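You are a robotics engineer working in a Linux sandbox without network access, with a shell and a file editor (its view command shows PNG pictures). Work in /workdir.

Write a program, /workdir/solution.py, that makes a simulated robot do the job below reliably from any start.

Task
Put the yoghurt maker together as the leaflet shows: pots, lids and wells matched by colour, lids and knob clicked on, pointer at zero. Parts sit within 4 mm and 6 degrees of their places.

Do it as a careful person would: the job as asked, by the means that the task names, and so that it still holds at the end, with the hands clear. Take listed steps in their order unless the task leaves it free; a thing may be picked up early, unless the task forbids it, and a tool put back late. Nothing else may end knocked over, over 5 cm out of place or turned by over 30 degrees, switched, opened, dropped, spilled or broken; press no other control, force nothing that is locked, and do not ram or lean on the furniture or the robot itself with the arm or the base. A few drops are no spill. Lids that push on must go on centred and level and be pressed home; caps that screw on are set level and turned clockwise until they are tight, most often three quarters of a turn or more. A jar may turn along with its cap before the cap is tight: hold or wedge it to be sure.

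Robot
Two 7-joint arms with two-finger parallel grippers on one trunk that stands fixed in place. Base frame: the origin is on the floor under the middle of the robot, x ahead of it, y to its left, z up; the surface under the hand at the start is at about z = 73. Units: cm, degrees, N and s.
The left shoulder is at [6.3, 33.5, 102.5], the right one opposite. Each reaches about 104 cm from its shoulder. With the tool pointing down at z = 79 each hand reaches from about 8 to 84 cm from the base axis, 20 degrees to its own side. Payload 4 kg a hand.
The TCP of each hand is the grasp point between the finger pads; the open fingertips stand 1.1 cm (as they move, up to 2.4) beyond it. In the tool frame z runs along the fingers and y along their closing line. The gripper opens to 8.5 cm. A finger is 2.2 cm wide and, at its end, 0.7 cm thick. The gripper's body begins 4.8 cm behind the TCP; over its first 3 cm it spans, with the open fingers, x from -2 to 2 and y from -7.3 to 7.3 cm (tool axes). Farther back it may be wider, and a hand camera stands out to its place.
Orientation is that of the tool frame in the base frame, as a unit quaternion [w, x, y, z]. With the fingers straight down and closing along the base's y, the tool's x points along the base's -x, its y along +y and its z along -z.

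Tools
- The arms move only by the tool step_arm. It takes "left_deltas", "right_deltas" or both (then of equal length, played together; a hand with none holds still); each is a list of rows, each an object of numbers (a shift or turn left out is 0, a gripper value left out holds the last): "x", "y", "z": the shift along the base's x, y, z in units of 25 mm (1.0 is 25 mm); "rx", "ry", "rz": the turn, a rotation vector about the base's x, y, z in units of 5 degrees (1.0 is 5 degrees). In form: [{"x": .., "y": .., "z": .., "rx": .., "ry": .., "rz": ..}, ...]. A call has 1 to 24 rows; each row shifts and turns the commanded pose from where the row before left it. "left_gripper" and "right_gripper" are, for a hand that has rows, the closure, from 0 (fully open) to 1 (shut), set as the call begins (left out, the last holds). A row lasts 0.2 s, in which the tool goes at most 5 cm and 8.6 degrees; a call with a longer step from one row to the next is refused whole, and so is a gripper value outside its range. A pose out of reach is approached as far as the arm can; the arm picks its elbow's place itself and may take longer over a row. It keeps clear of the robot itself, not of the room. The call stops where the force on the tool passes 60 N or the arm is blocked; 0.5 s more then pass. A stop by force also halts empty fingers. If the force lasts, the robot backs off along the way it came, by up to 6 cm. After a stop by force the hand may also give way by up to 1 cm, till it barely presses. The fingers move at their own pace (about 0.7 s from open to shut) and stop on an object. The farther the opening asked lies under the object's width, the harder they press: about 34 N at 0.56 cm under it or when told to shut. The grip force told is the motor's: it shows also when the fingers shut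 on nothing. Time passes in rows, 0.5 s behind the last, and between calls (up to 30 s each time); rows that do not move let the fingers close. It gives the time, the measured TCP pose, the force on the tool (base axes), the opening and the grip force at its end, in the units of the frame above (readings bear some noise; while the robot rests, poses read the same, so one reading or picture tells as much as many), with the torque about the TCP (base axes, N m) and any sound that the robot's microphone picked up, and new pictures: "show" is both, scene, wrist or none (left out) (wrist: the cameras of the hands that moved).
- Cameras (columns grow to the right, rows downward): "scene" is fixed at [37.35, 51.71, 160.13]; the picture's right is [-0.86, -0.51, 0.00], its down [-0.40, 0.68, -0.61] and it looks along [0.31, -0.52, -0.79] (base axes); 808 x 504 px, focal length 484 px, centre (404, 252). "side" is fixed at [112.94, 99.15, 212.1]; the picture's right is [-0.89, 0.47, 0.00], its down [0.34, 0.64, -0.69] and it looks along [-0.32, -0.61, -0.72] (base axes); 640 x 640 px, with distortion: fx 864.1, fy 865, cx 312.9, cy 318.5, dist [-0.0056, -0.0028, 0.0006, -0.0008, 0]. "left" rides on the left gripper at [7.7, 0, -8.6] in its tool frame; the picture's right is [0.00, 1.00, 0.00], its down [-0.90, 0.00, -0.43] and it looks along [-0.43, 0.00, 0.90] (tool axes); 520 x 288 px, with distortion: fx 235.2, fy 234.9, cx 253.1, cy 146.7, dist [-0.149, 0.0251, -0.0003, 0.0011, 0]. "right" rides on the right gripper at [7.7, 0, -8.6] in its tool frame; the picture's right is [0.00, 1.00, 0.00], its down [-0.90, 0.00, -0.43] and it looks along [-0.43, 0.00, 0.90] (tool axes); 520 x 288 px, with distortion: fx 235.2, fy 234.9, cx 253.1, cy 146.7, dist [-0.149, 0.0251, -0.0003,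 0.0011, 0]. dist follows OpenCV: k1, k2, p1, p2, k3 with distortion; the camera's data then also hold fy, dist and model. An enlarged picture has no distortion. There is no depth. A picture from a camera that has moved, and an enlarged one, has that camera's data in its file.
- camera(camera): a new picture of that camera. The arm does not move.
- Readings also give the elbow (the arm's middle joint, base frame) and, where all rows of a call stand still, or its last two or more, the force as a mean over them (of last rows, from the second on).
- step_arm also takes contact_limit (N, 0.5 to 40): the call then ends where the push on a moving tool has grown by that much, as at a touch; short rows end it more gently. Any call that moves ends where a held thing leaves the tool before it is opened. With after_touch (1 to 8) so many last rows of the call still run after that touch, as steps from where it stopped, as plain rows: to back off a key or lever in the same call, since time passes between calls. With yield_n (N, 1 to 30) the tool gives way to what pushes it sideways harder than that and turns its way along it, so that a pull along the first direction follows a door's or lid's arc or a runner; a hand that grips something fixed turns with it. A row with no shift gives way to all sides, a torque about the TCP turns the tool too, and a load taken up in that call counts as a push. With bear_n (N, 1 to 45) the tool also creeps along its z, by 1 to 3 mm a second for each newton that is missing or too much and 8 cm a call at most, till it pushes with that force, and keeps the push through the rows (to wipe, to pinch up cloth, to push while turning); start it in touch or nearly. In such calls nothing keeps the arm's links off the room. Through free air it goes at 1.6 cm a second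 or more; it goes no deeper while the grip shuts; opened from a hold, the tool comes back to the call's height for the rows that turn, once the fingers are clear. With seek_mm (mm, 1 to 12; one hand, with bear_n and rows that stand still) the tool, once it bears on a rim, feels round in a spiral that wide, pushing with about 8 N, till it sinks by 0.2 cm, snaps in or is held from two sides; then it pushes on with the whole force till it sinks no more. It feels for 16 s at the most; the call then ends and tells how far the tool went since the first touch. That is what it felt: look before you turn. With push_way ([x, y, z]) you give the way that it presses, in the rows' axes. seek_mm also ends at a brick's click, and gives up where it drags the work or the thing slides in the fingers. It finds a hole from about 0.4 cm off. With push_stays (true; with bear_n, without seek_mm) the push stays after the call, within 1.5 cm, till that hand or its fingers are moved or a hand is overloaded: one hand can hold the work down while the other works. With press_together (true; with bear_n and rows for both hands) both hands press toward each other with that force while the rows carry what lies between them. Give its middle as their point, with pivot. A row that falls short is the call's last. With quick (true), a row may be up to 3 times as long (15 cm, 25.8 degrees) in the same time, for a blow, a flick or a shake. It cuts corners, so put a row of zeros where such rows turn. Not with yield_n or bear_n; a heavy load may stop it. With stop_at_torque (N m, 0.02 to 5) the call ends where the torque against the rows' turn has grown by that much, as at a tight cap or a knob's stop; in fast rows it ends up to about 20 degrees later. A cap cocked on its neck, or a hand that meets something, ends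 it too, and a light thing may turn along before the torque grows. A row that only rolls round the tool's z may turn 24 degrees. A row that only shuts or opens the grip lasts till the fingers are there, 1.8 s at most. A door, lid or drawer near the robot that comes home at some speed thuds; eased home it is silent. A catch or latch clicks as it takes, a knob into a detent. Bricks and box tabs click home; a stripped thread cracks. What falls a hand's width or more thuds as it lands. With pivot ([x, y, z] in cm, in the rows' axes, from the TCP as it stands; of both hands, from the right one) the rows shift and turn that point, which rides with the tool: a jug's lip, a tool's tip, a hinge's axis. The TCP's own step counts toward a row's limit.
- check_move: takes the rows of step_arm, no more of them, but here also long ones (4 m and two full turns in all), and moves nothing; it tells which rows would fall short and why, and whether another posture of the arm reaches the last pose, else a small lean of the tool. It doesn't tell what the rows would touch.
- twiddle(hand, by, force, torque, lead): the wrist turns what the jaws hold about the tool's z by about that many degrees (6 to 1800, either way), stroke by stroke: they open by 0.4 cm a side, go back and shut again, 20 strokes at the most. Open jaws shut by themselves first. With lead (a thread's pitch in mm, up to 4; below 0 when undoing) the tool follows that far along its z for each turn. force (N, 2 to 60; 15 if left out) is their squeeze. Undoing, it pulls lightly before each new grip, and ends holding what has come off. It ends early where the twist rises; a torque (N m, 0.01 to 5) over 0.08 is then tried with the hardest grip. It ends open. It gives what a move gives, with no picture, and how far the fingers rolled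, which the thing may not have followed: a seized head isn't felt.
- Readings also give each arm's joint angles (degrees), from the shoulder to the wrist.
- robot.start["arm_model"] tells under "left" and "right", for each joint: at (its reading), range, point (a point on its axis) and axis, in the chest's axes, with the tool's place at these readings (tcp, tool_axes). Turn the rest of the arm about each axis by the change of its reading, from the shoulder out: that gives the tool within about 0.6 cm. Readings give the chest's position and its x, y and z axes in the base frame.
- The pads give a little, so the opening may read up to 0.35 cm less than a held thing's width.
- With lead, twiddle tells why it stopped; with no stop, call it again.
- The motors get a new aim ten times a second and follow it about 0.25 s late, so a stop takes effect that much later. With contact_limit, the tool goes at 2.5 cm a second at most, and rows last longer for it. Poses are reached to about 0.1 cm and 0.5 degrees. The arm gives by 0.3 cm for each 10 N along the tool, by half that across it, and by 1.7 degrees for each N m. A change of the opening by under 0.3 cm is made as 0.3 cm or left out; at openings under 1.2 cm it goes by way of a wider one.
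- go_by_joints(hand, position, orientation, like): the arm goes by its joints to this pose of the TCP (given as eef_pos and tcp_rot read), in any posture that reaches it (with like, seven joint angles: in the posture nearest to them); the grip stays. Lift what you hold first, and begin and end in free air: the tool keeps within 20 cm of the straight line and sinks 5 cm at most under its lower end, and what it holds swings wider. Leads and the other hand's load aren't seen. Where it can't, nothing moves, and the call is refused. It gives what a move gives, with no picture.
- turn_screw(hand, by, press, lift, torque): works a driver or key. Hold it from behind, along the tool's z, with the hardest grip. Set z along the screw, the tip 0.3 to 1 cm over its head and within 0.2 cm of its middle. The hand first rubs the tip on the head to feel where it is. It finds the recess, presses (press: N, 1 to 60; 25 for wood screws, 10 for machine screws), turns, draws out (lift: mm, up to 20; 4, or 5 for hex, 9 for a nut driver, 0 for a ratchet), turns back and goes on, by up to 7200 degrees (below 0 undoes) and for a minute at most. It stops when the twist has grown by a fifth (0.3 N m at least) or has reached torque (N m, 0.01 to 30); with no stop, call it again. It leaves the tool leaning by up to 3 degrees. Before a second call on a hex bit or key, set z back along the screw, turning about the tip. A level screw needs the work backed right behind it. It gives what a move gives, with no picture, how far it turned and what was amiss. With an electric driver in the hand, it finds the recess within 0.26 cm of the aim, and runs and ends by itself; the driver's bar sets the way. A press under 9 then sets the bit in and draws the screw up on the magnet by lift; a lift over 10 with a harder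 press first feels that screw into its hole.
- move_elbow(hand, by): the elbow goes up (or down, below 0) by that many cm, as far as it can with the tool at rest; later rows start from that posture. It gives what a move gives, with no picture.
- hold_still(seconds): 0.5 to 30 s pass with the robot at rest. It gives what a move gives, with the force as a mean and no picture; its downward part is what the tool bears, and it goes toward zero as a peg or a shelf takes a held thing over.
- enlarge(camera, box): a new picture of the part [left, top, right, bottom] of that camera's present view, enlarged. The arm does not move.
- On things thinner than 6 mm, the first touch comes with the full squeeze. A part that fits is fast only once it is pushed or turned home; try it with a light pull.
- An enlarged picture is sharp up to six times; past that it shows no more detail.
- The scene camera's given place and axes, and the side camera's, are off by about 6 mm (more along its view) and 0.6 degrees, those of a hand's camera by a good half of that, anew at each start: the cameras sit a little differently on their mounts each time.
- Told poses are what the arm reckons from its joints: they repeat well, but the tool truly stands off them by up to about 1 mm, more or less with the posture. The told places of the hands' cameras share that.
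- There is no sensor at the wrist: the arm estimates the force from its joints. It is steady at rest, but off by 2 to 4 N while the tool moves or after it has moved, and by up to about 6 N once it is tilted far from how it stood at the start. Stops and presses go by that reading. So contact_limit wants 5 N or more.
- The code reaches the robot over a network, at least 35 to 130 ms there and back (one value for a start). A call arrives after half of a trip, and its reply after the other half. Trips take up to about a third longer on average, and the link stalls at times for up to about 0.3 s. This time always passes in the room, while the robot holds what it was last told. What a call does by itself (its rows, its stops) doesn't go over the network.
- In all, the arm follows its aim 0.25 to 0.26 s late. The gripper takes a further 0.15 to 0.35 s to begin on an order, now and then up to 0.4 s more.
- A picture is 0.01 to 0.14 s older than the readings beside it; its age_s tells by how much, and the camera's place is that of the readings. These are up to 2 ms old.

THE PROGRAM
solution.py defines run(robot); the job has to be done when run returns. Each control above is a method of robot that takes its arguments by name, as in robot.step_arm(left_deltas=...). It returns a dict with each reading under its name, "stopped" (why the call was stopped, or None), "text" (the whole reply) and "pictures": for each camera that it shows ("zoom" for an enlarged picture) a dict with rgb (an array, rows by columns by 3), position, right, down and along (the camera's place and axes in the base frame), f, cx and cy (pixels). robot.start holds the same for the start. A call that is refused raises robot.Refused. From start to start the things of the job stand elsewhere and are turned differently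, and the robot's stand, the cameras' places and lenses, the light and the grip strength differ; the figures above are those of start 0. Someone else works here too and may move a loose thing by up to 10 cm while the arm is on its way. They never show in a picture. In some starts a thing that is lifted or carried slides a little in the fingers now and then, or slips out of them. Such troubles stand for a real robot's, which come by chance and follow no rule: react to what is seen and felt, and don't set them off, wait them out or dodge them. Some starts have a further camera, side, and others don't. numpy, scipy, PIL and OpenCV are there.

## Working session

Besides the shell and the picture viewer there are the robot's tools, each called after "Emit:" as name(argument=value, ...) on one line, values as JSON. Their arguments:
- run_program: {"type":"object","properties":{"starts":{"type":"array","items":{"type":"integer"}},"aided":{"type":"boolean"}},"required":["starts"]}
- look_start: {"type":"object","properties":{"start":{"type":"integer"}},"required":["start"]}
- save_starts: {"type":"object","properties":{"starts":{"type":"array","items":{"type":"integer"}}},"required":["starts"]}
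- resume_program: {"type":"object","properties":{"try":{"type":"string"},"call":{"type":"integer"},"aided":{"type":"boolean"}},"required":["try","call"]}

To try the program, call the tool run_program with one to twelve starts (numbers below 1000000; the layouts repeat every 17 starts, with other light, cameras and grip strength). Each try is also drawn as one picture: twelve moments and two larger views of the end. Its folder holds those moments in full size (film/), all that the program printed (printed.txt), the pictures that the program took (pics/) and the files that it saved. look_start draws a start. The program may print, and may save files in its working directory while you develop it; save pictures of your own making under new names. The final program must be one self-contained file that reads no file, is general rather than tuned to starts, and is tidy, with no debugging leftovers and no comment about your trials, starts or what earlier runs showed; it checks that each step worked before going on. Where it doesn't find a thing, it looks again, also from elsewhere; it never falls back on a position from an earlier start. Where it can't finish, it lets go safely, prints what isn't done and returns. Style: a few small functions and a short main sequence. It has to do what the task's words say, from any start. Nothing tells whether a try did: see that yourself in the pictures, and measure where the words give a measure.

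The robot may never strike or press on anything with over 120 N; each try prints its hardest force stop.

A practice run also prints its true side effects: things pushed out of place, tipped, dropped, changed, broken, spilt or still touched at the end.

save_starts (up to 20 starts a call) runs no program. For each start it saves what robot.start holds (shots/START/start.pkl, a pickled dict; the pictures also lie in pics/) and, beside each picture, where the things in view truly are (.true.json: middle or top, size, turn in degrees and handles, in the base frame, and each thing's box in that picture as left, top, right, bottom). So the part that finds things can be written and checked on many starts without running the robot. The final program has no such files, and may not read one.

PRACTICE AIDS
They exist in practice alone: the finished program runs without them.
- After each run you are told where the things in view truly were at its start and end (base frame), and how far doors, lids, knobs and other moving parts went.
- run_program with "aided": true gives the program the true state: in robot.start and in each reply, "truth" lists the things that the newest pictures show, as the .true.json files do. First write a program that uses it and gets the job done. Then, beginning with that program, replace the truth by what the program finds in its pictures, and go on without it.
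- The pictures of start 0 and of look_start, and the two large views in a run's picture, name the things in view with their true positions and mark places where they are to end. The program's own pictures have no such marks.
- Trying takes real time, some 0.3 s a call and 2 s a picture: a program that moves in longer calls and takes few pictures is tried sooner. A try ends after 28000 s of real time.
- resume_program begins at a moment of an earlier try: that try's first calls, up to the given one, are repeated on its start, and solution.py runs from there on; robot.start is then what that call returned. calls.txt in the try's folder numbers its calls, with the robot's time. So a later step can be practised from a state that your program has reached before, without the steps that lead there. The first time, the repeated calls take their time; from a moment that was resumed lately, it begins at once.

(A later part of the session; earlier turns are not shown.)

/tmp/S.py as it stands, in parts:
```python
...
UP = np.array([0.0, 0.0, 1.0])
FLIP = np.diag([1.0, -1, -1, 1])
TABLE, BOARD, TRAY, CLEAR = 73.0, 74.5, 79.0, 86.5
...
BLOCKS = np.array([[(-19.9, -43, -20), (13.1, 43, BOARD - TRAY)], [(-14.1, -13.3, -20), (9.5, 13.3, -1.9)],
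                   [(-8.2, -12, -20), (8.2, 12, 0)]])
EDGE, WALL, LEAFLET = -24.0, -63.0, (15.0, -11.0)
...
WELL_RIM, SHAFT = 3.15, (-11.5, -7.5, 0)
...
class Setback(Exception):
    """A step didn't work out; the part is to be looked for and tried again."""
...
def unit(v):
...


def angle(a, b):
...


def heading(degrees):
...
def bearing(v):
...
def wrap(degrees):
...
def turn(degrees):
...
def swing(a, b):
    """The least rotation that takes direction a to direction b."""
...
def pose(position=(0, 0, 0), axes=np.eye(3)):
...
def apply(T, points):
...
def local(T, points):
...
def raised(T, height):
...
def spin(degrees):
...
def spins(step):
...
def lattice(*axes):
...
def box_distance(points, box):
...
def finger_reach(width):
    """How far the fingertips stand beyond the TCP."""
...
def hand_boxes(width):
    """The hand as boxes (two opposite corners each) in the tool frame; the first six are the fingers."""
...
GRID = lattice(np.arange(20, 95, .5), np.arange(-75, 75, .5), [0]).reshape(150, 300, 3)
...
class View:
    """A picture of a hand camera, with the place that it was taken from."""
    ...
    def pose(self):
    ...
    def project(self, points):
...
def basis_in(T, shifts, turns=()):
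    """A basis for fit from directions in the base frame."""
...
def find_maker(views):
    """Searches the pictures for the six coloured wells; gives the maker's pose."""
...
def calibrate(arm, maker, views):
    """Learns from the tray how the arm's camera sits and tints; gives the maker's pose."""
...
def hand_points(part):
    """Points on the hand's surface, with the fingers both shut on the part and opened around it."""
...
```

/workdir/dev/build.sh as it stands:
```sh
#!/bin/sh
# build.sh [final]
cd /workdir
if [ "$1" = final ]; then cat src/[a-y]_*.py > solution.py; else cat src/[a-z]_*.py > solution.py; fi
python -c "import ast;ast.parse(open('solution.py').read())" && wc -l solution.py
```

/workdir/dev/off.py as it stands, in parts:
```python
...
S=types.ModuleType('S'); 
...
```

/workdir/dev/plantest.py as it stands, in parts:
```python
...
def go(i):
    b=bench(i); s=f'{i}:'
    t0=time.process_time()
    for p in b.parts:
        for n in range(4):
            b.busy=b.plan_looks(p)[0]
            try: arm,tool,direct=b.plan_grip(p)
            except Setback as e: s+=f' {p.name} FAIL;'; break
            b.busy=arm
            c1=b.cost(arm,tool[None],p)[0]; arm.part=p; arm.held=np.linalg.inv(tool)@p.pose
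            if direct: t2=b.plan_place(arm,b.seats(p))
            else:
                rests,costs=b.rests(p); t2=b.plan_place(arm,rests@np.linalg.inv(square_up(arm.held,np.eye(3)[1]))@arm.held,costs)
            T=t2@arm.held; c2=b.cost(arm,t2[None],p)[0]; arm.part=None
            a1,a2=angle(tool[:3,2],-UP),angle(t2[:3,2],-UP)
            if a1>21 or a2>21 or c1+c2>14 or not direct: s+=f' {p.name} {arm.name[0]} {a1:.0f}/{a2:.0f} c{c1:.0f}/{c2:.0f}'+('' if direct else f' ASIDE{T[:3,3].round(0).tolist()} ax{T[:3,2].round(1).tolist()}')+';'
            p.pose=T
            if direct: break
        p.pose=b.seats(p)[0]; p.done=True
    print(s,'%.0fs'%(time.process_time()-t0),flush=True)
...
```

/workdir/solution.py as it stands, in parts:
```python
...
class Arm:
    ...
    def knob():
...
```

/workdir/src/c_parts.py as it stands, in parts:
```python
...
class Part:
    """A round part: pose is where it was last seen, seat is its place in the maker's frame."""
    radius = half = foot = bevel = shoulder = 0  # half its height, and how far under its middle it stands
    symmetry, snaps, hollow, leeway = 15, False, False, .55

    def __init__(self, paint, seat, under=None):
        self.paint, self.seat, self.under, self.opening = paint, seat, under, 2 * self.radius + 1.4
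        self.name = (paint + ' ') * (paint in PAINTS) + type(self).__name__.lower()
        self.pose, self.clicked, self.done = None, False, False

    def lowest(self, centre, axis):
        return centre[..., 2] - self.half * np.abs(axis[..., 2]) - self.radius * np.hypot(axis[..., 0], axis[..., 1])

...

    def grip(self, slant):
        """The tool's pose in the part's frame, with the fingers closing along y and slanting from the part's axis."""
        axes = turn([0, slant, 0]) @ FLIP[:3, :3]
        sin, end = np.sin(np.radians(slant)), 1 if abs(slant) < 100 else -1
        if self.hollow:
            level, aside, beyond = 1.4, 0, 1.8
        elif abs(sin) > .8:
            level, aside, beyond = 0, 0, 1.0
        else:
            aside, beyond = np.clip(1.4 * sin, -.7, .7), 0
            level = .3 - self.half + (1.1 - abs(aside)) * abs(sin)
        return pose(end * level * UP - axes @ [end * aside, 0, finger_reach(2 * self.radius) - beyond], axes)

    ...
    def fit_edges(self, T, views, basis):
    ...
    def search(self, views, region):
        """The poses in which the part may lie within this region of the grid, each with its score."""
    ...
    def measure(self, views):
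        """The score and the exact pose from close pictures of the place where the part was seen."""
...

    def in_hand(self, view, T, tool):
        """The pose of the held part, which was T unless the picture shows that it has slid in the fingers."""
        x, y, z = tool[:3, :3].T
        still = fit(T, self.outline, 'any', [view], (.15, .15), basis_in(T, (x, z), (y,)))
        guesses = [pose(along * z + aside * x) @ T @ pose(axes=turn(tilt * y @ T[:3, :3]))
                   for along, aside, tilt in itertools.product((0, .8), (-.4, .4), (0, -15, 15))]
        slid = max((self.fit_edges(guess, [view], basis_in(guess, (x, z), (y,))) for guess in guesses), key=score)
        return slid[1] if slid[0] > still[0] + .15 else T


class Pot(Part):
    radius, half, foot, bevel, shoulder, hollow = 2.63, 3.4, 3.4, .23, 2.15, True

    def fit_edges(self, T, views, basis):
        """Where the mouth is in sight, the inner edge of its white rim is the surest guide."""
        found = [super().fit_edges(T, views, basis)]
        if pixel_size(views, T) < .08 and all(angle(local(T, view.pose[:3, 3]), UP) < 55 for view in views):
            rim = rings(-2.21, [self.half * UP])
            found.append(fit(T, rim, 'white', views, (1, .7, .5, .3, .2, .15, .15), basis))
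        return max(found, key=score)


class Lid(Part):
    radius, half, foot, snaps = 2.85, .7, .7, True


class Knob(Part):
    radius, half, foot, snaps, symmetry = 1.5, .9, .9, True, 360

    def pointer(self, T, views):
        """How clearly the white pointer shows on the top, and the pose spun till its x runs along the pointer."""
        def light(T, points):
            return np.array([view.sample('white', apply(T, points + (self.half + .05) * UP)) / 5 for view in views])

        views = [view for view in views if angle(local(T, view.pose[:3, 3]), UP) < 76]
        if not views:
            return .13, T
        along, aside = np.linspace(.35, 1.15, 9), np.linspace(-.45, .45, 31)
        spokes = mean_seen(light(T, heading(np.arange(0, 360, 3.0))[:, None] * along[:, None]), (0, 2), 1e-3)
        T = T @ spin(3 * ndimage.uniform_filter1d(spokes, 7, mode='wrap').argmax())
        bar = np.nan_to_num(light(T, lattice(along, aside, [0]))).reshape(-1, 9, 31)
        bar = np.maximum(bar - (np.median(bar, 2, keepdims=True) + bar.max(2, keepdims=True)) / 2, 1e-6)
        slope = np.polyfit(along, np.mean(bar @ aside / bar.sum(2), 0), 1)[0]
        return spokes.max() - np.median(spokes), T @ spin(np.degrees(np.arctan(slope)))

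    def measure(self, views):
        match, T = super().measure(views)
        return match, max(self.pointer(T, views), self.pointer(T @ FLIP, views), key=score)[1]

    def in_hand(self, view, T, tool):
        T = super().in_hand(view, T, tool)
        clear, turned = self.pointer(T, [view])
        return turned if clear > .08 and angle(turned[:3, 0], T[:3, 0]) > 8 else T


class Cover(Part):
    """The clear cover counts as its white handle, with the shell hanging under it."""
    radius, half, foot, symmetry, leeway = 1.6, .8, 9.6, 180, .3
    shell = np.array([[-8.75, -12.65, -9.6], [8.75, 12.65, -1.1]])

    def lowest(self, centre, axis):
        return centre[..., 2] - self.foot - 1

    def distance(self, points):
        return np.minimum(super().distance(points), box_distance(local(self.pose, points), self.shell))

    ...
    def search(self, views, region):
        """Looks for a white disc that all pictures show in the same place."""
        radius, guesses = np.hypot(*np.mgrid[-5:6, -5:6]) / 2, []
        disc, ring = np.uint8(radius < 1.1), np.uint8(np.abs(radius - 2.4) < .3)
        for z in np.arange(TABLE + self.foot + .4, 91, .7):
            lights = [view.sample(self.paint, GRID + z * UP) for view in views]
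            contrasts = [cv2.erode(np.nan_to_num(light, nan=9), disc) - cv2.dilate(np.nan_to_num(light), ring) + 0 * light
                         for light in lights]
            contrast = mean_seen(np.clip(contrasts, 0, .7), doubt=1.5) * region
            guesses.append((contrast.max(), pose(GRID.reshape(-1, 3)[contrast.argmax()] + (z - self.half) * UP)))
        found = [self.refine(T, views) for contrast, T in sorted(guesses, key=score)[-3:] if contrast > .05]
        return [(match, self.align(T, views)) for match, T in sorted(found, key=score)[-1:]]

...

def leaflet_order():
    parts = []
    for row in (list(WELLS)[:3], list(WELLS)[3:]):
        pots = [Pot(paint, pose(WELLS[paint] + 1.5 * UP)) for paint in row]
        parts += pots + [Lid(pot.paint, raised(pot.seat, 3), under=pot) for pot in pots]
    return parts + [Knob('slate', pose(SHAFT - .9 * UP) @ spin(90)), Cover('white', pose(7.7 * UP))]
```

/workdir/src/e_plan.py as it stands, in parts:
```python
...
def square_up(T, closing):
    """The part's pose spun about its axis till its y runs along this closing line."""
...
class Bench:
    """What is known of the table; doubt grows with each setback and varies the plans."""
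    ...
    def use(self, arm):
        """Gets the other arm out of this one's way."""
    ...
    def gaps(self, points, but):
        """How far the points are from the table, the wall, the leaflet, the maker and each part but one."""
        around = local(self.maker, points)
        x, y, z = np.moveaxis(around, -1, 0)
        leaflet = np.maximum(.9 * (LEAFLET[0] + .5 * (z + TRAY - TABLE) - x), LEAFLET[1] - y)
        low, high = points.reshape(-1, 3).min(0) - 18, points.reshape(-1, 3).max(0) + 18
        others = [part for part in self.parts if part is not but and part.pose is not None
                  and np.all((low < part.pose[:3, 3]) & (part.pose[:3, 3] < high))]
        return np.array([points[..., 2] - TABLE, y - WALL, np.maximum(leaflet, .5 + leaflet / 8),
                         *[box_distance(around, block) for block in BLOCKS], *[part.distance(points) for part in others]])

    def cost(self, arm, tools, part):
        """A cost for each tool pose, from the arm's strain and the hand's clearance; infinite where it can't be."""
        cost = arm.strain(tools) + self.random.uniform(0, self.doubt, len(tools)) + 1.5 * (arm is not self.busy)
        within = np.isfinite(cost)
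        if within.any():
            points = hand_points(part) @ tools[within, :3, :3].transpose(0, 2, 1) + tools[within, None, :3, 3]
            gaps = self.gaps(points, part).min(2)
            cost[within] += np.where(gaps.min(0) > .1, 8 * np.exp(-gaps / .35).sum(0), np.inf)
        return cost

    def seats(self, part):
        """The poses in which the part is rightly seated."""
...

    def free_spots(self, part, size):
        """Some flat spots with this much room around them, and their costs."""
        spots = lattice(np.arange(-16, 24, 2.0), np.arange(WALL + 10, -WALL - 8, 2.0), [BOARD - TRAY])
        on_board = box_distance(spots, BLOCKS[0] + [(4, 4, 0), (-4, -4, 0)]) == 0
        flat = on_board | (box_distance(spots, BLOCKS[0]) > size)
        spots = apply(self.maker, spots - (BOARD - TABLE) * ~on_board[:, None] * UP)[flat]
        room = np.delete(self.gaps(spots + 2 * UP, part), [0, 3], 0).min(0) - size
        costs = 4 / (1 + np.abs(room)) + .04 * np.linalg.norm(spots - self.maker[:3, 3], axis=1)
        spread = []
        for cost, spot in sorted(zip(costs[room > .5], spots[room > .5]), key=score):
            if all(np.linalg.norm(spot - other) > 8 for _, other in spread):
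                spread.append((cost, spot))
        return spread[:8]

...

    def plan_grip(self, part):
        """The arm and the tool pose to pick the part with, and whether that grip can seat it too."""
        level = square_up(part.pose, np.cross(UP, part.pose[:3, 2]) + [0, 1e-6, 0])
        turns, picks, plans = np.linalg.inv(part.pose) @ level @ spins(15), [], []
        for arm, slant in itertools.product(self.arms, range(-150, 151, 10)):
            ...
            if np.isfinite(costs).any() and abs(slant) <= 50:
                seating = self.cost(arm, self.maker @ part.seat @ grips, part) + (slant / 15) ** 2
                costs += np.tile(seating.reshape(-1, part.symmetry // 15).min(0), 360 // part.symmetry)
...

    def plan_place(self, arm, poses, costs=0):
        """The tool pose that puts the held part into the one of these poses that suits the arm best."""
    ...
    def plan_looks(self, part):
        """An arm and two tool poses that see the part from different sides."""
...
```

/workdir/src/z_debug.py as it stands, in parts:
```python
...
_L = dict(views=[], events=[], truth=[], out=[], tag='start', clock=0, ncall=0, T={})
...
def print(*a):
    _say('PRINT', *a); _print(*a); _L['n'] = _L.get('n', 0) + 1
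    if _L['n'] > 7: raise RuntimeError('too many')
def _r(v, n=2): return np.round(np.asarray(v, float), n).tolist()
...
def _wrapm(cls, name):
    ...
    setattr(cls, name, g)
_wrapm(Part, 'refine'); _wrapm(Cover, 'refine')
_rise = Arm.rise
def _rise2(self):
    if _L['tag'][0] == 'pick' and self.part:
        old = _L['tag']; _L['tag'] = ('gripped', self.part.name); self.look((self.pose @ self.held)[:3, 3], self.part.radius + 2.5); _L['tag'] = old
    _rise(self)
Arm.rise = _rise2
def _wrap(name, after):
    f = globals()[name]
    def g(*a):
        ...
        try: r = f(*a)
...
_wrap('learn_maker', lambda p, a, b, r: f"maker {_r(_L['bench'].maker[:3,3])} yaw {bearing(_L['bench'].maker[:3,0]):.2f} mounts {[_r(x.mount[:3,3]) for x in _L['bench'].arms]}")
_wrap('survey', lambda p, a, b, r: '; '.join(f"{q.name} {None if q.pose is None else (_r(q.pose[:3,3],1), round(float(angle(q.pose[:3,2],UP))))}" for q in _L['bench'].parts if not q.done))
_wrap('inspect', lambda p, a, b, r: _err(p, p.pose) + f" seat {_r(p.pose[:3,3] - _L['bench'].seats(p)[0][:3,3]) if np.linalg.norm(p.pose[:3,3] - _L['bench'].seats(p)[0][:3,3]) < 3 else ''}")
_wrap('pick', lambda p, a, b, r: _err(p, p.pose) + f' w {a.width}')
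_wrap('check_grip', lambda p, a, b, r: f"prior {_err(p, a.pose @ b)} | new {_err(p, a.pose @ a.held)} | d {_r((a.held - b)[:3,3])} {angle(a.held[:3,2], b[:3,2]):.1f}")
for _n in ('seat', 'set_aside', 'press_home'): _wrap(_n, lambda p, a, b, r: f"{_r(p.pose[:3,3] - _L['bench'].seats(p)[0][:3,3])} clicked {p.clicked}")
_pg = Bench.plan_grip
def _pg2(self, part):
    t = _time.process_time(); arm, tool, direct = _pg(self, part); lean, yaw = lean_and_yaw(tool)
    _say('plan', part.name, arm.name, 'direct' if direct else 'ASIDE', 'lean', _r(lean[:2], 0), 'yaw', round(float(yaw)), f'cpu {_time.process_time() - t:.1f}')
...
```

View /workdir/start0/pics/000_scene.png

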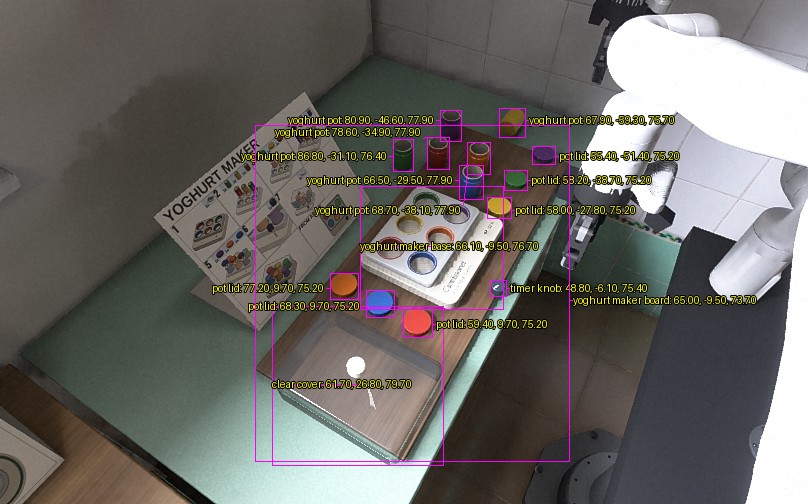

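```bash
cd /workdir; cp -r src dev/src_v2; python - <<'EOF'
import re
def sub(path, old, new, count=1):
    s = open(path).read()
    assert s.count(old) >= 1, (path, old)
    open(path, 'w').write(s.replace(old, new, count))
def cut(path, start, end):
    s = open(path).read(); a = s.index(start); b = s.index(end, a)
    open(path, 'w').write(s[:a] + s[b:])

P = 'src/c_parts.py'
cut(P, '\n    def in_hand(self, view, T, tool):\n        """', '\n\nclass Pot')
cut(P, '\n    def in_hand(self, view, T, tool):\n        T = super', '\n\nclass Cover')
cut(P, '\n    def in_hand(self, view, T, tool):\n        return T', '\n\ndef leaflet_order')
sub(P, '''    symmetry, snaps, hollow, leeway = 15, False, False, .55
''', '''    symmetry, snaps, hollow = 15, False, False
    leeway, slack = .55, .9  # how far aside it may be seen when seated, and how far above its seat it may be felt
''')
sub(P, '''        self.pose, self.clicked, self.done = None, False, False
''', '''        self.pose, self.misses, self.clicked, self.done = None, [], False, False

    def lose(self, reason):
        """Notes that the part isn't where it was thought to be."""
        self.misses.append(self.pose[:3, 3])
        self.pose = None
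        raise Setback(reason)
''')
sub(P, 'radius, half, foot, snaps = 2.85, .7, .7, True', 'radius, half, foot, snaps, slack = 2.85, .7, .7, True, .7')
sub(P, 'radius, half, foot, snaps, symmetry = 1.5, .9, .9, True, 360', 'radius, half, foot, snaps, slack, symmetry = 1.5, .9, .9, True, .4, 360')
sub(P, '''            contrasts = [cv2.erode(np.nan_to_num(light, nan=9), disc) - cv2.dilate(np.nan_to_num(light), ring) + 0 * light
                         for light in lights]''', '''            contrasts = [cv2.erode(np.nan_to_num(light, nan=9), disc) - cv2.dilate(np.nan_to_num(light), ring)
                         + 0 * light for light in lights]''')
EOF
cat > src/d_arm.py <<'EOF'
# ---------------------------------------------------------------- moving

def frame(lean, yaw):
    """Tool axes with the fingers down and the camera toward yaw, then leant by a level vector of degrees."""
    return turn(np.cross(lean, UP)) @ turn(yaw * UP) @ FLIP[:3, :3]


def lean_and_yaw(T):
    lean = unit(T[:3, 2] * [1, 1, 0]) * angle(T[:3, 2], -UP)
    return lean, bearing(turn(np.cross(UP, lean)) @ T[:3, 0])


class Arm:
    """One arm with its camera; part is what it holds, and held is that part's pose in the tool frame."""

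    def __init__(self, robot, name):
        self.robot, self.name = robot, name
        model = robot.start['arm_model'][name]
        joints = np.array([*model['point'], model['tcp']])
        self.shoulder = robot.start['chest position'] + joints[1]
        self.links = np.linalg.norm(np.diff(joints[1::2], axis=0), axis=1)
        self.roll_sign = np.sign(np.dot(model['axis'][6], joints[6] - joints[7]))
        self.home = pose((45, 1.25 * self.shoulder[1], 103), frame(0 * UP, 0))
        self.mount, self.white, self.part, self.held, self.clicked = np.eye(4), np.ones(3), None, None, False
        self.read(robot.start)
        self.first_pose, self.first_view = self.pose, View(self, robot.start['pictures'][name])

    def read(self, reply):
        axes = Rotation.from_quat(np.roll(reply[self.name + '_tcp_rot'], -1)).as_matrix()
        self.pose, self.width = pose(reply[self.name + '_eef_pos'], axes), reply[self.name + '_grip_width']
        self.joints, self.elbow = reply[self.name + '_joint angles'], reply[self.name + '_elbow'] - self.shoulder
        heard = ' '.join(line for line in reply['text'].splitlines() if line.startswith('heard'))
        if 'snap' in heard or 'pop' in heard:
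            self.clicked = heard.rfind('snap') > heard.rfind('pop')

    def step(self, rows=({},), **options):
        """One call of step_arm; gives why it stopped, or None."""
        reply = self.robot.step_arm(**{self.name + '_deltas': list(rows)}, **options)
        self.read(reply)
        if self.part and self.width < 2 * self.part.radius - .8:
            self.part.pose = self.part = None
            raise Setback('it slipped out of the fingers')
        return reply['stopped']

    def grip(self, opening):
        self.part = None
        self.step(**{self.name + '_gripper': float(np.clip(1 - opening / 8.5, 0, 1))})

    def press(self, force, **options):
        self.step([{}] * 5, bear_n=force, push_way=[0, 0, -1], **options)

    def wrist(self, tools):
        return tools[..., :3, 3] - self.links[2] * tools[..., :3, 2] - self.shoulder

    def move(self, goal, stride=4.5, **options):
        """Goes straight to the goal, rolling the way round that the last joint allows; tells if it was stopped."""
        (lean, yaw), (goal_lean, goal_yaw) = lean_and_yaw(self.pose), lean_and_yaw(goal)
        now, neutral = bearing(self.wrist(self.pose)) + self.roll_sign * self.joints[6], bearing(self.wrist(goal))
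        yaw, goal_yaw = now + wrap(yaw - now), neutral + wrap(goal_yaw - neutral)
        shift, swung = (goal - self.pose)[:3, 3], np.linalg.norm(goal_lean - lean) + abs(goal_yaw - yaw)
        count = 1 + int(max(np.linalg.norm(shift) / stride, swung / 8))
        path = list(map(frame, np.linspace(lean, goal_lean, count + 1), np.linspace(yaw, goal_yaw, count + 1)))
        turns = [Rotation.from_matrix(b @ a.T).as_rotvec(degrees=True) / 5 for a, b in zip(path, path[1:])]
        rows = [dict(zip(('x', 'y', 'z', 'rx', 'ry', 'rz'), np.r_[shift / count / 2.5, t].tolist())) for t in turns]
        return any(self.step((rows + [{}])[first:first + 24], **options) for first in range(0, count, 24))

    def miss(self, goal):
        """How far the tool is from the goal, with 6 degrees counting as 1 cm."""
        gap = np.linalg.inv(goal) @ self.pose
        return max(np.linalg.norm(gap[:3, 3]), np.degrees(Rotation.from_matrix(gap[:3, :3]).magnitude()) / 6)

    def settle(self, goal, within=.1):
        for _ in range(3):
            if self.miss(goal) > within and self.move(goal):
                raise Setback(f'the {self.name} arm was stopped')
        if self.miss(goal) > within + .5:
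            raise Setback(f'the {self.name} arm fell short')

    def lower(self, goal, stride=.5):
        """Goes slowly to the goal; tells whether it touched something on the way."""
        return self.move(goal, stride, contact_limit=8)

    def aloft(self, T):
        """The pose raised till the hand and its load pass over everything on the table."""
        lowest = apply(T, np.vstack([lattice(*box.T) for box in hand_boxes(0)]))[:, 2].min()
        if self.part:
            load = T @ self.held
            lowest = min(lowest, self.part.lowest(load[:3, 3], load[:3, 2]))
        return raised(T, max(CLEAR - lowest, 0))

    def rise(self):
        if self.miss(self.aloft(self.pose)) > .5:
            self.move(self.aloft(self.pose), stride=2.5)

    def travel(self, goal, within=1.0):
        """Rises, then goes over everything to the place above the goal, and brings a sagging elbow up again."""
        self.rise()
        self.settle(self.aloft(goal), within)
        if abs(self.elbow @ unit(np.cross(UP, self.wrist(self.pose)))) > 8:
            self.read(self.robot.move_elbow(hand=self.name, by=20))

    def unwind(self):
        """Goes home by the joints if the wrist has flipped over."""
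        if self.joints[5] < 0 or abs(self.joints[4]) > 110:
            self.move(raised(self.pose, 8))
            quaternion = np.roll(Rotation.from_matrix(self.home[:3, :3]).as_quat(), 1)
            self.read(self.robot.go_by_joints(hand=self.name, position=self.home[:3, 3].tolist(),
                                              orientation=quaternion.tolist(), like=[0, 15, 0, 90, 0, 75, 0]))

    def look(self, target=None, size=0):
        """A picture of the hand's camera; with a target, enlarged to this many cm around it."""
        if target is None:
            return View(self, self.robot.camera(camera=self.name)['pictures'][self.name])
        lens, target = self.first_view, apply(self.first_pose, local(self.pose, target))
        half = lens.picture['f'] * size / local(lens.pose, target)[2]
        limit = np.array(lens.picture['rgb'].shape[1::-1])
        centre = np.clip(lens.project(target), 0, limit)
        box = np.r_[np.maximum(centre - half, 0), np.minimum(centre + half, limit)]
        return View(self, self.robot.enlarge(camera=self.name, box=box.tolist())['pictures']['zoom'])

    def strain(self, tools, maker):
        """A cost for how awkward each tool pose is with the elbow up; infinite where the arm can't take it."""
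        wrist, (upper, fore, _), (_, y, z) = self.wrist(tools), self.links, tools[:, :3, :3].transpose(2, 0, 1)
        near, way = np.linalg.norm(wrist, axis=1, keepdims=True), unit(wrist)
        far = np.maximum(near[:, 0], np.linalg.norm(wrist + np.maximum(CLEAR + 4 - tools[:, 2, 3:], 0) * UP, axis=1))
        along = (upper ** 2 - fore ** 2 + near ** 2) / (2 * near)
        elbow = way * along + unit(UP - way * way[:, 2:]) * np.sqrt(np.maximum(upper ** 2 - along ** 2, 0))
        forearm, outward = wrist - elbow, np.sum(elbow * unit(wrist * [1, 1, 0]), 1)
        dip = 90 - angle(z, np.cross(np.cross(UP, wrist), forearm))
        elbow_room, wrist_room = local(maker, self.shoulder + np.array([elbow, wrist]))[..., 1] - WALL
        excess = np.array([(far - upper - fore + 13) / 11.5, (42 - near[:, 0]) / 12, (10 - outward) / 10,
                           (angle(forearm, z) - 90) / 24, (40 - dip) / 25, angle(np.cross(z, forearm), y) / 155,
                           (22 - self.shoulder[0] - wrist[:, 0]) / 10, (18 - elbow_room) / 10, (18 - wrist_room) / 12])
        cost = 5 * np.sum(np.maximum(excess, 0) ** 3, 0) + (angle(z, -UP) / 25) ** 2
        return np.where(excess.max(0) < 1, cost, np.inf)


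EOF
python - <<'EOF'
def sub(path, old, new, count=1):
    s = open(path).read()
    assert s.count(old) >= 1, (path, old)
    open(path, 'w').write(s.replace(old, new, count))
P='/workdir/src/e_plan.py'
sub(P, '''        cost = arm.strain(tools) + self.random.uniform(0, self.doubt, len(tools)) + 1.5 * (arm is not self.busy)
''', '''        cost = arm.strain(tools, self.maker) + 1.5 * (arm is not self.busy)
        cost += self.random.uniform(0, self.doubt, len(tools))
''')
sub(P, '''                         *[box_distance(around, block) for block in BLOCKS], *[part.distance(points) for part in others]])
''', '''                         *[box_distance(around, block) for block in BLOCKS],
                         *[part.distance(points) for part in others]])
''')
sub(P, '''    def plan_grip(self, part):
        """The arm and the tool pose to pick the part with, and whether that grip can seat it too."""''',
 '''    def plan_grip(self, part, goal):
        """The arm and the tool pose to pick the part with, and whether that grip can take it to the goal too."""''')
sub(P, 'self.cost(arm, self.maker @ part.seat @ grips, part)', 'self.cost(arm, goal @ grips, part)')
sub(P, '''    def free_spots(self''', '''    def misfit(self, part):
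        """Whether the part was seen on its seat, and by how many degrees it is turned from its place."""
        gaps = np.linalg.inv(self.seats(part)) @ part.pose
        (x, y, z), twist = gaps[0, :3, 3], min(bearing(gaps[:, :3, 0]), key=abs) * (part.symmetry > 15)
        if part.clicked:
            return np.linalg.norm([x, y, z]) < 1.5, twist
        return np.hypot(x, y) < part.leeway and abs(z) < .55 and angle(gaps[0, :3, 2], UP) < 6, twist

    def free_spots(self''')
EOF
cat > src/f_steps.py <<'EOF'

# ---------------------------------------------------------------- the steps

def scan(bench, arm):
    """Pictures of this arm's side of the table; after setbacks they are taken from elsewhere."""
    bench.use(arm)
    arm.rise()
    arm.grip(8.5)
    views, side, shift = [], np.sign(arm.shoulder[1]), bench.random.uniform(0, min(3 * bench.doubt, 6), 3)
    for x, y, lean in ((46, 40, 0), (61, 40, 25), (61, 20, 25), (61, 0, 25), (46, 0, 10), (46, 20, 0)):
        arm.travel(pose(shift * [1, -side, 0] + (x, side * y, 104), frame(heading(0) * lean, 5 * side * shift[2])), 3)
        views.append(arm.look())
    return views


def learn_maker(bench):
    """Finds the maker and tunes both hand cameras on its wells; gives the pictures of the table."""
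    table, found = [], []
    for arm in bench.arms:
        views = scan(bench, arm)
        table += views
        maker, close = find_maker(table), []
        centre = maker[:3, 3]
        out, reach = bearing(centre - arm.shoulder), np.linalg.norm((centre - arm.shoulder)[:2])
        for aside, roll, distance in ((-20, -45, 22), (0, -85, 11), (0, 85, 11), (20, 45, 22)):
            axes = frame(heading(out) * np.interp(reach, [40, 85], [0, 40]) + heading(out + 90) * aside, out + roll)
            arm.travel(pose(centre - distance * axes[:, 2], axes), 3)
            close.append(arm.look(centre, 10))
        found.append(calibrate(arm, maker, views + close))
    bench.maker = pose(np.mean(found, 0)[:3, 3]) @ spin(bearing(np.mean(found, 0)[:3, 0]))
    return table


def recheck_maker(bench):
    """Notes where the maker stands if it has been shifted; gives the pictures of the table."""
    views = [view for arm in sorted(bench.arms, key=lambda arm: arm is not bench.busy) for view in scan(bench, arm)]
    with contextlib.suppress(Setback):
        maker = find_maker(views)
        if np.linalg.norm((maker - bench.maker) @ [*SHAFT, 1]) > .3:
            bench.maker = maker
    return views


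def survey(bench):
    """Looks over the whole table and finds the maker and all parts that aren't seated yet."""
    views = learn_maker(bench) if bench.maker is None else recheck_maker(bench)
    x, y, _ = np.moveaxis(local(bench.maker, GRID), -1, 0)
    region, options = (x > EDGE - 2) & (np.abs(y) < -WALL) & ((x < LEAFLET[0] + 3) | (y < 0) | (y > 30)), []
    for part in bench.parts:
        if part.done or part.clicked:
            part.pose = bench.seats(part)[0]
            continue
        for match, T in part.search(views, region) + [(.3, part.pose)] * (part.pose is not None):
            misses = sum(np.linalg.norm(T[:3, 3] - spot) < 2 for spot in part.misses)
            options += [((match + .1 * isinstance(part, Lid)) / 2 ** misses, part, T)] * (match > .2)
        part.pose = None
    for _, part, T in sorted(options, key=score, reverse=True):
        if part.pose is None and not any(part.clashes(T, other) for other in bench.parts):
            part.pose = T


def inspect(bench, part):
    """Looks closely at the part from two sides and renews its pose."""
    if part.pose is None:
        raise Setback('it is not in sight')
    arm, tools = bench.plan_looks(part)
    bench.use(arm)
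    views = []
    for tool in sorted(tools, key=arm.miss):
        arm.travel(tool, 2)
        if arm.width < 8:
            arm.grip(8.5)
        views.append(arm.look(part.pose[:3, 3], 16 if isinstance(part, Cover) else 1.5 * part.radius + 2.5))
    match, T = part.measure(views)
    if match < .3:
        part.lose('it is not where it was')
    part.pose = T


def pick(bench, arm, part, tool):
    """Takes a last look from just above the part and grips it."""
    bench.use(arm)
    arm.travel(tool, .4)
    arm.grip(part.opening)
    hover = raised(tool, 3.3 + part.half)
    if arm.lower(hover):
        raise Setback('something is in the way')
    arm.settle(hover, .2)
    view = arm.look(part.pose[:3, 3], part.radius + 3)
    match, T = part.fit_edges(part.pose, [view], basis_in(part.pose, np.eye(3)[:2]))
    if match < .3 - .1 * bench.doubt or np.linalg.norm((T - part.pose)[:3, 3]) > .7:
        part.lose('it has moved')
    if arm.lower(tool) and arm.miss(tool) > .5:
        raise Setback('the fingers met something')
    arm.settle(tool, .15)
    arm.grip(0)
    if abs(arm.width - 2 * part.radius + .05) > .35:
        arm.grip(part.opening)
        part.lose('the grip missed it')
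    held = np.linalg.inv(arm.pose) @ part.pose
    axis = held[:3, 2]
    arm.held = pose(held[:3, 3] * [1, 0, 1], swing(axis, axis * [1, 0, 1]) @ held[:3, :3])
    arm.part, arm.clicked = part, part.clicked


def let_go(arm):
    part = arm.part
    part.pose = arm.pose @ arm.held
    arm.grip(part.opening)
    arm.rise()
    part.clicked = arm.clicked and part.snaps


def click_on(arm):
    """Presses the held part home, if it is one that clicks, and lets go."""
    if arm.part.snaps and not arm.clicked:
        arm.press(25)
    let_go(arm)


def seat(bench, arm):
    """Lowers the held part into its seat and feels for the seat where it catches."""
    part, tool = arm.part, bench.plan_place(arm, bench.seats(arm.part))
    arm.travel(tool, .3)
    if not arm.lower(raised(tool, 3)):
        arm.settle(raised(tool, 3))
        if not arm.lower(raised(tool, -1.5)):
            (part.under or part).done = False
            raise Setback('there is nothing under it')
    for _ in range(2):
        if part.slack < (arm.pose - tool)[2, 3] < 2.6 and not arm.clicked:
            arm.press(10, seek_mm=6)
    if (arm.pose - tool)[2, 3] > part.slack + .3 and not arm.clicked:
        raise Setback('it does not go into its seat')
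    click_on(arm)


def set_aside(bench, arm):
    """Sets the held part down on a free spot, upright if the grip allows."""
    rests, costs = bench.rests(arm.part)
    tool = bench.plan_place(arm, rests @ np.linalg.inv(square_up(arm.held, np.eye(3)[1])) @ arm.held, costs)
    arm.travel(tool, .3)
    arm.lower(raised(tool, -1))
    if (arm.pose - tool)[2, 3] > 1:
        raise Setback('the spot is not free')
    let_go(arm)


def transfer(bench, part):
    """Takes the part to its seat, or first to a spot where it can be gripped better."""
    arm, tool, direct = bench.plan_grip(part, bench.seats(part)[0])
    pick(bench, arm, part, tool)
    (seat if direct else set_aside)(bench, arm)


def dial(bench, knob, twist):
    """Turns the knob on its shaft toward zero."""
    goal = knob.pose @ spin(np.clip(-twist, -45, 45))
    arm, tool, _ = bench.plan_grip(knob, goal)
    pick(bench, arm, knob, tool)
    arm.move(goal @ np.linalg.inv(arm.held))
    click_on(arm)


def press_home(bench, part):
    """Presses a part that lies on its seat home with the shut fingertips; tells whether it clicked."""
    options = []
    for arm, slant in itertools.product(bench.arms, (0, -15, 15, -30, 30)):
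        axes = turn([0, slant, 0]) @ FLIP[:3, :3]
        tools = part.pose @ spins(30) @ pose(part.half * UP - axes @ [np.sign(slant), 0, finger_reach(0)], axes)
        costs = bench.cost(arm, tools, part) + abs(slant) / 3
        options.append((costs.min(), arm, tools[costs.argmin()]))
    _, arm, tool = min(options, key=score)
    bench.use(arm)
    arm.travel(tool, .15)
    arm.grip(0)
    arm.clicked = False
    arm.lower(raised(tool, -1), stride=.2)
    if abs((arm.pose - tool)[2, 3]) > .8:
        raise Setback('the fingertips did not meet it')
    for force in (30, 40, 40):
        if not arm.clicked:
            arm.press(force)
    arm.rise()
    part.clicked = arm.clicked
    return part.clicked


def recover(bench):
    """Frees the hands: sets down what they hold, if need be right where they are."""
    for arm in bench.arms:
        for _ in range(3):
            with contextlib.suppress(Setback):
                if arm.part:
                    set_aside(bench, arm)
        with contextlib.suppress(Setback, arm.robot.Refused):
            if arm.part:
                arm.lower(raised(arm.pose, TABLE - arm.pose[2, 3]))
                let_go(arm)
            arm.rise()
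            arm.unwind()


def advance(bench, part):
    """Looks at the part and takes it a step nearer to its seat; it is done once a look shows it seated."""
    inspect(bench, part)
    placed, twist = bench.misfit(part)
    if placed and abs(twist) < 4 and part.clicked == part.snaps:
        part.pose, part.done, bench.doubt = bench.seats(part)[0], True, 0
    elif placed and abs(twist) >= 4 and part.snaps:
        dial(bench, part, twist)
    elif part.clicked:
        raise Setback('it is not seen where it clicked')
    elif not (placed and part.snaps and press_home(bench, part)):
        transfer(bench, part)


def run(robot):
    bench, rounds, lost = Bench(robot), collections.Counter(), True
    while (part := next((part for part in bench.parts if not part.done), None)) and rounds[part] < 12:
        rounds[part] += 1
        try:
            if lost or part.pose is None:
                survey(bench)
            lost = False
            advance(bench, part)
        except (Setback, robot.Refused) as reason:
            print(f'{part.name}: {reason}; looking again')
            lost, bench.doubt = True, bench.doubt + 1
            recover(bench)
    for arm in bench.arms:
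        arm.move(arm.home)
    missing = [part.name for part in bench.parts if not part.done]
    print('Not done: ' + ', '.join(missing) if missing else 'The yoghurt maker is put together.')
EOF
python - <<'EOF'
def sub(path, old, new, count=1):
    s = open(path).read()
    assert s.count(old) >= 1, (path, old)
    open(path, 'w').write(s.replace(old, new, count))
sub('/workdir/src/c_parts.py', '''    def grip(self, slant):''', '''    def clashes(self, T, other):
        """Whether this pose would put the part into the room that the other one takes."""
        if other.pose is None or other is self.under:
            return False
        return np.hypot(*(T - other.pose)[:2, 3]) < .7 * (self.radius + other.radius)

    def grip(self, slant):''')
EOF
tail -c 300 src/e_plan.py; head -c 100 src/f_steps.py
```

```text
p.abs((one - two) @ (part.pose[:3, 2] * [1, 1, 0]))
            plans.append((pairs.min(), arm, tools[list(np.unravel_index(pairs.argmin(), pairs.shape))]))
        if not np.isfinite(min(map(score, plans))):
            raise Setback('it is out of reach')
        return min(plans, key=score)[1:]



# ---------------------------------------------------------------- the steps

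def scan(bench, arm):
```

```bash
cd /workdir; python - <<'EOF'
def sub(path, old, new, count=1):
    s = open(path).read()
    assert s.count(old) >= 1, (path, old)
    open(path, 'w').write(s.replace(old, new, count))
def cut(path, start, end):
    s = open(path).read(); a = s.index(start); b = s.index(end, a)
    open(path, 'w').write(s[:a] + s[b:])
sub('src/c_parts.py', '''        return np.hypot(*(T - other.pose)[:2, 3]) < .7 * (self.radius + other.radius)
''', '''        x, y, z = (T - other.pose)[:3, 3]
        return np.hypot(x, y) < .7 * (self.radius + other.radius) and abs(z) < .9 * (self.half + other.half)
''')
sub('src/f_steps.py', '''            (part.under or part).done = False
''', '''            if part.under:
                part.under.done = False
''')
sub('src/f_steps.py', '\n# ----', '# ----')
D='src/z_debug.py'
cut(D, '_rise = Arm.rise', 'def _wrap(name')
cut(D, "_wrap('check_grip'", "for _n in")
sub(D, "('seat', 'set_aside', 'press_home')", "('seat', 'set_aside', 'press_home', 'dial')")
sub(D, "def _pg2(self, part):", "def _pg2(self, part, goal):")
sub(D, "_pg(self, part)", "_pg(self, part, goal)")
sub(D, "_wrapm(Part, 'refine'); _wrapm(Cover, 'refine')", """_wrapm(Part, 'refine'); _wrapm(Cover, 'refine')
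def _wrapf(cls):
    f = cls.fit_edges
    def g(self, T, *a):
        r = f(self, T, *a)
        if _L['tag'][0] == 'pick': _L['best'] = r[0]; _L['shift'] = _r((r[1] - T)[:2, 3])
        return r
    cls.fit_edges = g
_wrapf(Part); _wrapf(Pot)""")
sub(D, "f' w {a.width}')", "f\" w {a.width} shift {_L.get('shift')}\")")
sub(D, "_L['n'] > 7", "_L['n'] > 9")
sub(D, "for q in _L['bench'].parts if not q.done))", "for q in _L['bench'].parts if not q.done) + f\" maker {_r(_L['bench'].maker[:3,3])}\")")
sub('dev/plantest.py', 'b.plan_grip(p)', 'b.plan_grip(p,b.seats(p)[0])')
EOF
dev/build.sh; awk 'length>120{print FILENAME": "FNR}' src/[a-y]*; export OMP_NUM_THREADS=1; time python dev/plantest.py
```

```text
1134 solution.py
0: yellow pot r 0/0 c5/3 ASIDE[62.0, -62.0, 76.0] ax[0.5, 0.9, 0.0]; yellow pot r 40/50 c6/7 ASIDE[70.0, -58.0, 76.0] ax[-0.0, 0.0, 1.0]; 7s
3: 9s
1: 9s
4: knob l 2/40 c3/7 ASIDE[49.0, -26.0, 75.0] ax[-0.0, 0.0, 1.0]; 9s
2: 10s
5: green pot r 25/40 c3/5; red pot r 30/30 c3/4; 9s
9: 9s
6: 11s
10: red pot r 30/30 c2/7; 7s
7: knob r 0/0 c3/3 ASIDE[60.0, -30.0, 76.0] ax[0.0, 1.0, 0.0]; knob r 40/50 c9/7 ASIDE[50.0, -20.0, 75.0] ax[0.0, -0.0, 1.0]; 11s
11: yellow pot r 0/0 c2/2 ASIDE[51.0, -48.0, 76.0] ax[0.9, 0.5, 0.0]; yellow pot r 30/60 c4/11 ASIDE[73.0, -46.0, 76.0] ax[0.0, 0.0, 1.0]; 10s
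12: 8s
8: green pot r 20/20 c2/3 ASIDE[78.0, -18.0, 76.0] ax[1.0, -0.0, 0.0]; green pot r 20/20 c3/3 ASIDE[78.0, -18.0, 76.0] ax[1.0, -0.0, 0.0]; green pot r 20/20 c3/3 ASIDE[78.0, -18.0, 76.0] ax[1.0, 0.0, 0.0]; green pot r 20/20 c3/3 ASIDE[78.0, -18.0, 76.0] ax[1.0, 0.0, 0.0]; purple pot r 10/10 c3/4 ASIDE[46.0, -18.0, 77.0] ax[-0.5, 0.9, 0.0]; purple pot r 50/40 c6/5 ASIDE[46.0, 26.0, 78.0] ax[-0.0, -0.0, 1.0]; knob r 40/50 c12/7 ASIDE[50.0, -20.0, 75.0] ax[0.0, -0.0, 1.0]; 14s
13: green pot r 10/30 c7/4; knob r 40/50 c15/7 ASIDE[50.0, -20.0, 75.0] ax[0.0, -0.0, 1.0]; 8s
15: red pot r 10/10 c2/8 ASIDE[55.0, -38.0, 76.0] ax[0.0, 1.0, 0.0]; red pot r 40/50 c5/7 ASIDE[71.0, -12.0, 76.0] ax[0.0, 0.0, 1.0]; 11s
14: knob l 0/0 c6/2 ASIDE[55.0, 28.0, 76.0] ax[-1.0, 0.0, 0.0]; knob r 40/50 c9/8 ASIDE[57.0, -28.0, 75.0] ax[-0.0, 0.0, 1.0]; 9s
16: 8s
real	1m23.054s
user	2m37.536s
sys	0m2.186s
```

```bash
cd /workdir; cat > /tmp/t.py <<'EOF'
import sys; sys.path.insert(0,'/workdir/dev')
from plantest import *
b=bench(8); p=b.parts[0]; print(p.pose.round(2), b.maker[:3,3])
rests,costs=b.rests(p); n=len(rests)//3
for (c,s),row in zip(b.free_spots(p,4),costs[n:2*n].reshape(-1,12)): print(s.round(0),round(c,1),row.round(0))
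arm,tool,direct=b.plan_grip(p,b.seats(p)[0]); print(arm.name,tool.round(2),direct)
arm.part=p; arm.held=np.linalg.inv(tool)@p.pose
t2=b.plan_place(arm,rests@np.linalg.inv(square_up(arm.held,np.eye(3)[1]))@arm.held,costs); p.pose=t2@arm.held; arm.part=None; print(p.pose.round(2))
level = square_up(p.pose, np.cross(UP, p.pose[:3, 2]) + [0, 1e-6, 0])
rests,rc=b.rests(p); n=len(rests)//3
for arm in b.arms:
  for slant in range(-150,151,10):
    tools=level@spins(180)@p.grip(slant); c=b.cost(arm,tools,p); fair=tools[:,2,2]<-.55
    if (np.isfinite(c)&fair).any():
        r=b.cost(arm,rests@p.grip(slant),p)+rc
        print(arm.name,slant,c[fair].round(1),'upright',r[:n].min().round(1),'lying',r[n:].min().round(1))
EOF
OMP_NUM_THREADS=1 python /tmp/t.py
```

```text
[[ -0.     0.14   0.99  79.  ]
 [ -0.     0.99  -0.14 -18.9 ]
 [ -1.    -0.    -0.    75.7 ]
 [  0.     0.     0.     1.  ]] [58.4  5.5 79. ]
[ 78. -18.  73.] 1.7 [54. 54. 54. 54. 36. 54. 37. 54. 37. 54. 54. 54.]
[ 80. -26.  73.] 2.2 [54. 54. 54. 54. 33. 54. 54. 54. 54. 54. 54. 54.]
[66. 40. 74.] 2.5 [54. 54. 54. 54. 54. 54. 54. 54. 54. 34. 54. 54.]
[ 66. -14.  74.] 2.5 [54. 54. 54. 36. 37. 54. 54. 54. 54. 54. 54. 54.]
[ 58. -46.  73.] 2.6 [55. 55. 55. 55. 55. 55. 55. 55. 55. 55. 55. 55.]
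[ 66. -48.  73.] 2.7 [55. 55. 55. 55. 55. 55. 55. 55. 55. 55. 55. 55.]
[ 42. -48.  73.] 2.8 [31. 30. 55. 36. 55. 37. 55. 55. 55. 55. 55. 55.]
[ 76. -48.  73.] 3.1 [55. 55. 55. 55. 39. 55. 55. 55. 55. 55. 55. 55.]
right [[ 9.300e-01 -1.400e-01  3.400e-01  7.754e+01]
 [-1.300e-01 -9.900e-01 -5.000e-02 -1.870e+01]
 [ 3.400e-01 -0.000e+00 -9.400e-01  7.591e+01]
 [ 0.000e+00  0.000e+00  0.000e+00  1.000e+00]] False
[[  0.     0.     1.    78.4 ]
 [ -0.     1.    -0.   -17.5 ]
 [ -1.    -0.     0.    75.63]
 [  0.     0.     0.     1.  ]]
right -120 [7.8] upright inf lying 58.1
right -110 [2.6] upright inf lying 56.3
right -100 [4.4] upright inf lying 56.2
right 120 [13.6] upright inf lying 58.1
left -140 [18.1] upright inf lying 66.2
```

```bash
cd /workdir; cat > /tmp/t.py <<'EOF'
import sys; sys.path.insert(0,'/workdir/dev')
from plantest import *
import S,inspect as I
src=I.getsource(S.Arm.strain).replace('return np.where(excess.max(0) < 1, cost, np.inf)','return excess')
import textwrap; ns=dict(vars(S)); exec(textwrap.dedent(src),ns); ex=ns['strain']
np.set_printoptions(linewidth=200,suppress=True)
b=bench(8); p=b.parts[0]
for q in b.parts: print(q.name,q.pose[:3,3].round(0),end='; ')
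arm=b.arms[0]; print(arm.links,arm.shoulder)
for spot in ([58,-46,73],[66,-14,74.5],[66,-48,73]):
  print(spot)
  lying=raised(pose(spot)@spins(30),p.radius)@pose(axes=turn([0,90,0]))
  for roll in spins(180)[:]:
    tools=lying@p.grip(-45)@roll
    e=ex(arm,tools,b.maker); pts=hand_points(p)@tools[:,:3,:3].transpose(0,2,1)+tools[:,None,:3,3]; g=b.gaps(pts,p).min(2)
    print(' cam z',tools[0,2,0].round(1),[f"{e[:,i].argmax()}:{e[:,i].max():.1f}/{g[:,i].argmin()}:{g[:,i].min():.1f}" for i in range(12)])
EOF
OMP_NUM_THREADS=1 python /tmp/t.py
```

```text
green pot [ 79. -19.  76.]; yellow pot [ 64. -34.  78.]; red pot [ 66. -27.  78.]; green lid [ 46. -23.  75.]; yellow lid [ 46. -14.  75.]; red lid [49. 25. 75.]; purple pot [ 78. -37.  76.]; orange pot [ 54. -28.  78.]; blue pot [ 60. -18.  78.]; purple lid [ 48. -36.  75.]; orange lid [67. 30. 75.]; blue lid [58. 25. 75.]; knob [37. 20. 74.]; cover [51. 47. 84.]; [42.08284805 31.44404872 30.95003231] [  5.68 -33.44 102.47]
[58, -46, 73]
 cam z -0.7 ['3:1.7/0:0.6', '0:1.1/6:0.0', '0:0.4/6:0.0', '4:0.4/6:0.0', '4:1.7/11:0.0', '4:3.2/13:0.0', '4:3.3/0:0.6', '4:1.9/1:-5.0', '8:2.2/1:-13.4', '8:2.5/1:-15.2', '8:2.2/1:-13.4', '3:1.7/1:-5.0']
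 cam z 0.7 ['3:1.7/0:0.6', '0:1.1/6:0.0', '5:0.9/6:0.0', '5:0.9/6:0.0', '4:1.7/0:0.6', '4:3.2/0:0.6', '4:3.3/0:0.6', '4:1.9/1:-5.0', '8:2.2/1:-13.4', '8:2.5/1:-15.2', '8:2.2/1:-13.4', '3:1.7/1:-5.0']
[66, -14, 74.5]
 cam z -0.7 ['0:2.3/3:0.6', '0:2.3/5:0.0', '0:1.9/5:0.2', '0:1.2/4:0.0', '5:0.4/4:0.0', '4:1.3/4:0.0', '4:2.5/13:0.0', '4:2.7/13:0.0', '4:1.6/12:0.0', '5:0.3/7:0.0', '0:1.1/13:0.0', '0:1.8/3:0.6']
 cam z 0.7 ['0:2.3/3:0.6', '0:2.3/5:0.0', '0:1.9/5:0.2', '0:1.2/5:0.4', '5:0.8/13:0.1', '4:1.3/5:0.0', '4:2.5/13:0.0', '4:2.7/13:0.0', '4:1.6/13:0.0', '5:0.8/7:0.0', '0:1.1/13:0.0', '0:1.8/3:0.6']
[66, -48, 73]
 cam z -0.7 ['0:2.2/0:0.6', '0:1.8/10:0.0', '0:1.1/6:0.0', '5:0.3/6:0.0', '4:1.5/6:0.0', '4:2.7/0:0.6', '4:2.8/0:0.6', '8:1.7/1:-7.0', '8:2.4/1:-15.4', '8:2.7/1:-17.2', '8:2.4/1:-15.4', '0:2.2/1:-7.0']
 cam z 0.7 ['0:2.2/0:0.6', '0:1.8/0:0.6', '0:1.1/6:0.0', '5:0.8/6:0.0', '4:1.5/6:0.0', '4:2.7/0:0.6', '4:2.8/0:0.6', '8:1.7/1:-7.0', '8:2.4/1:-15.4', '8:2.7/1:-17.2', '8:2.4/1:-15.4', '0:2.2/1:-7.0']
```

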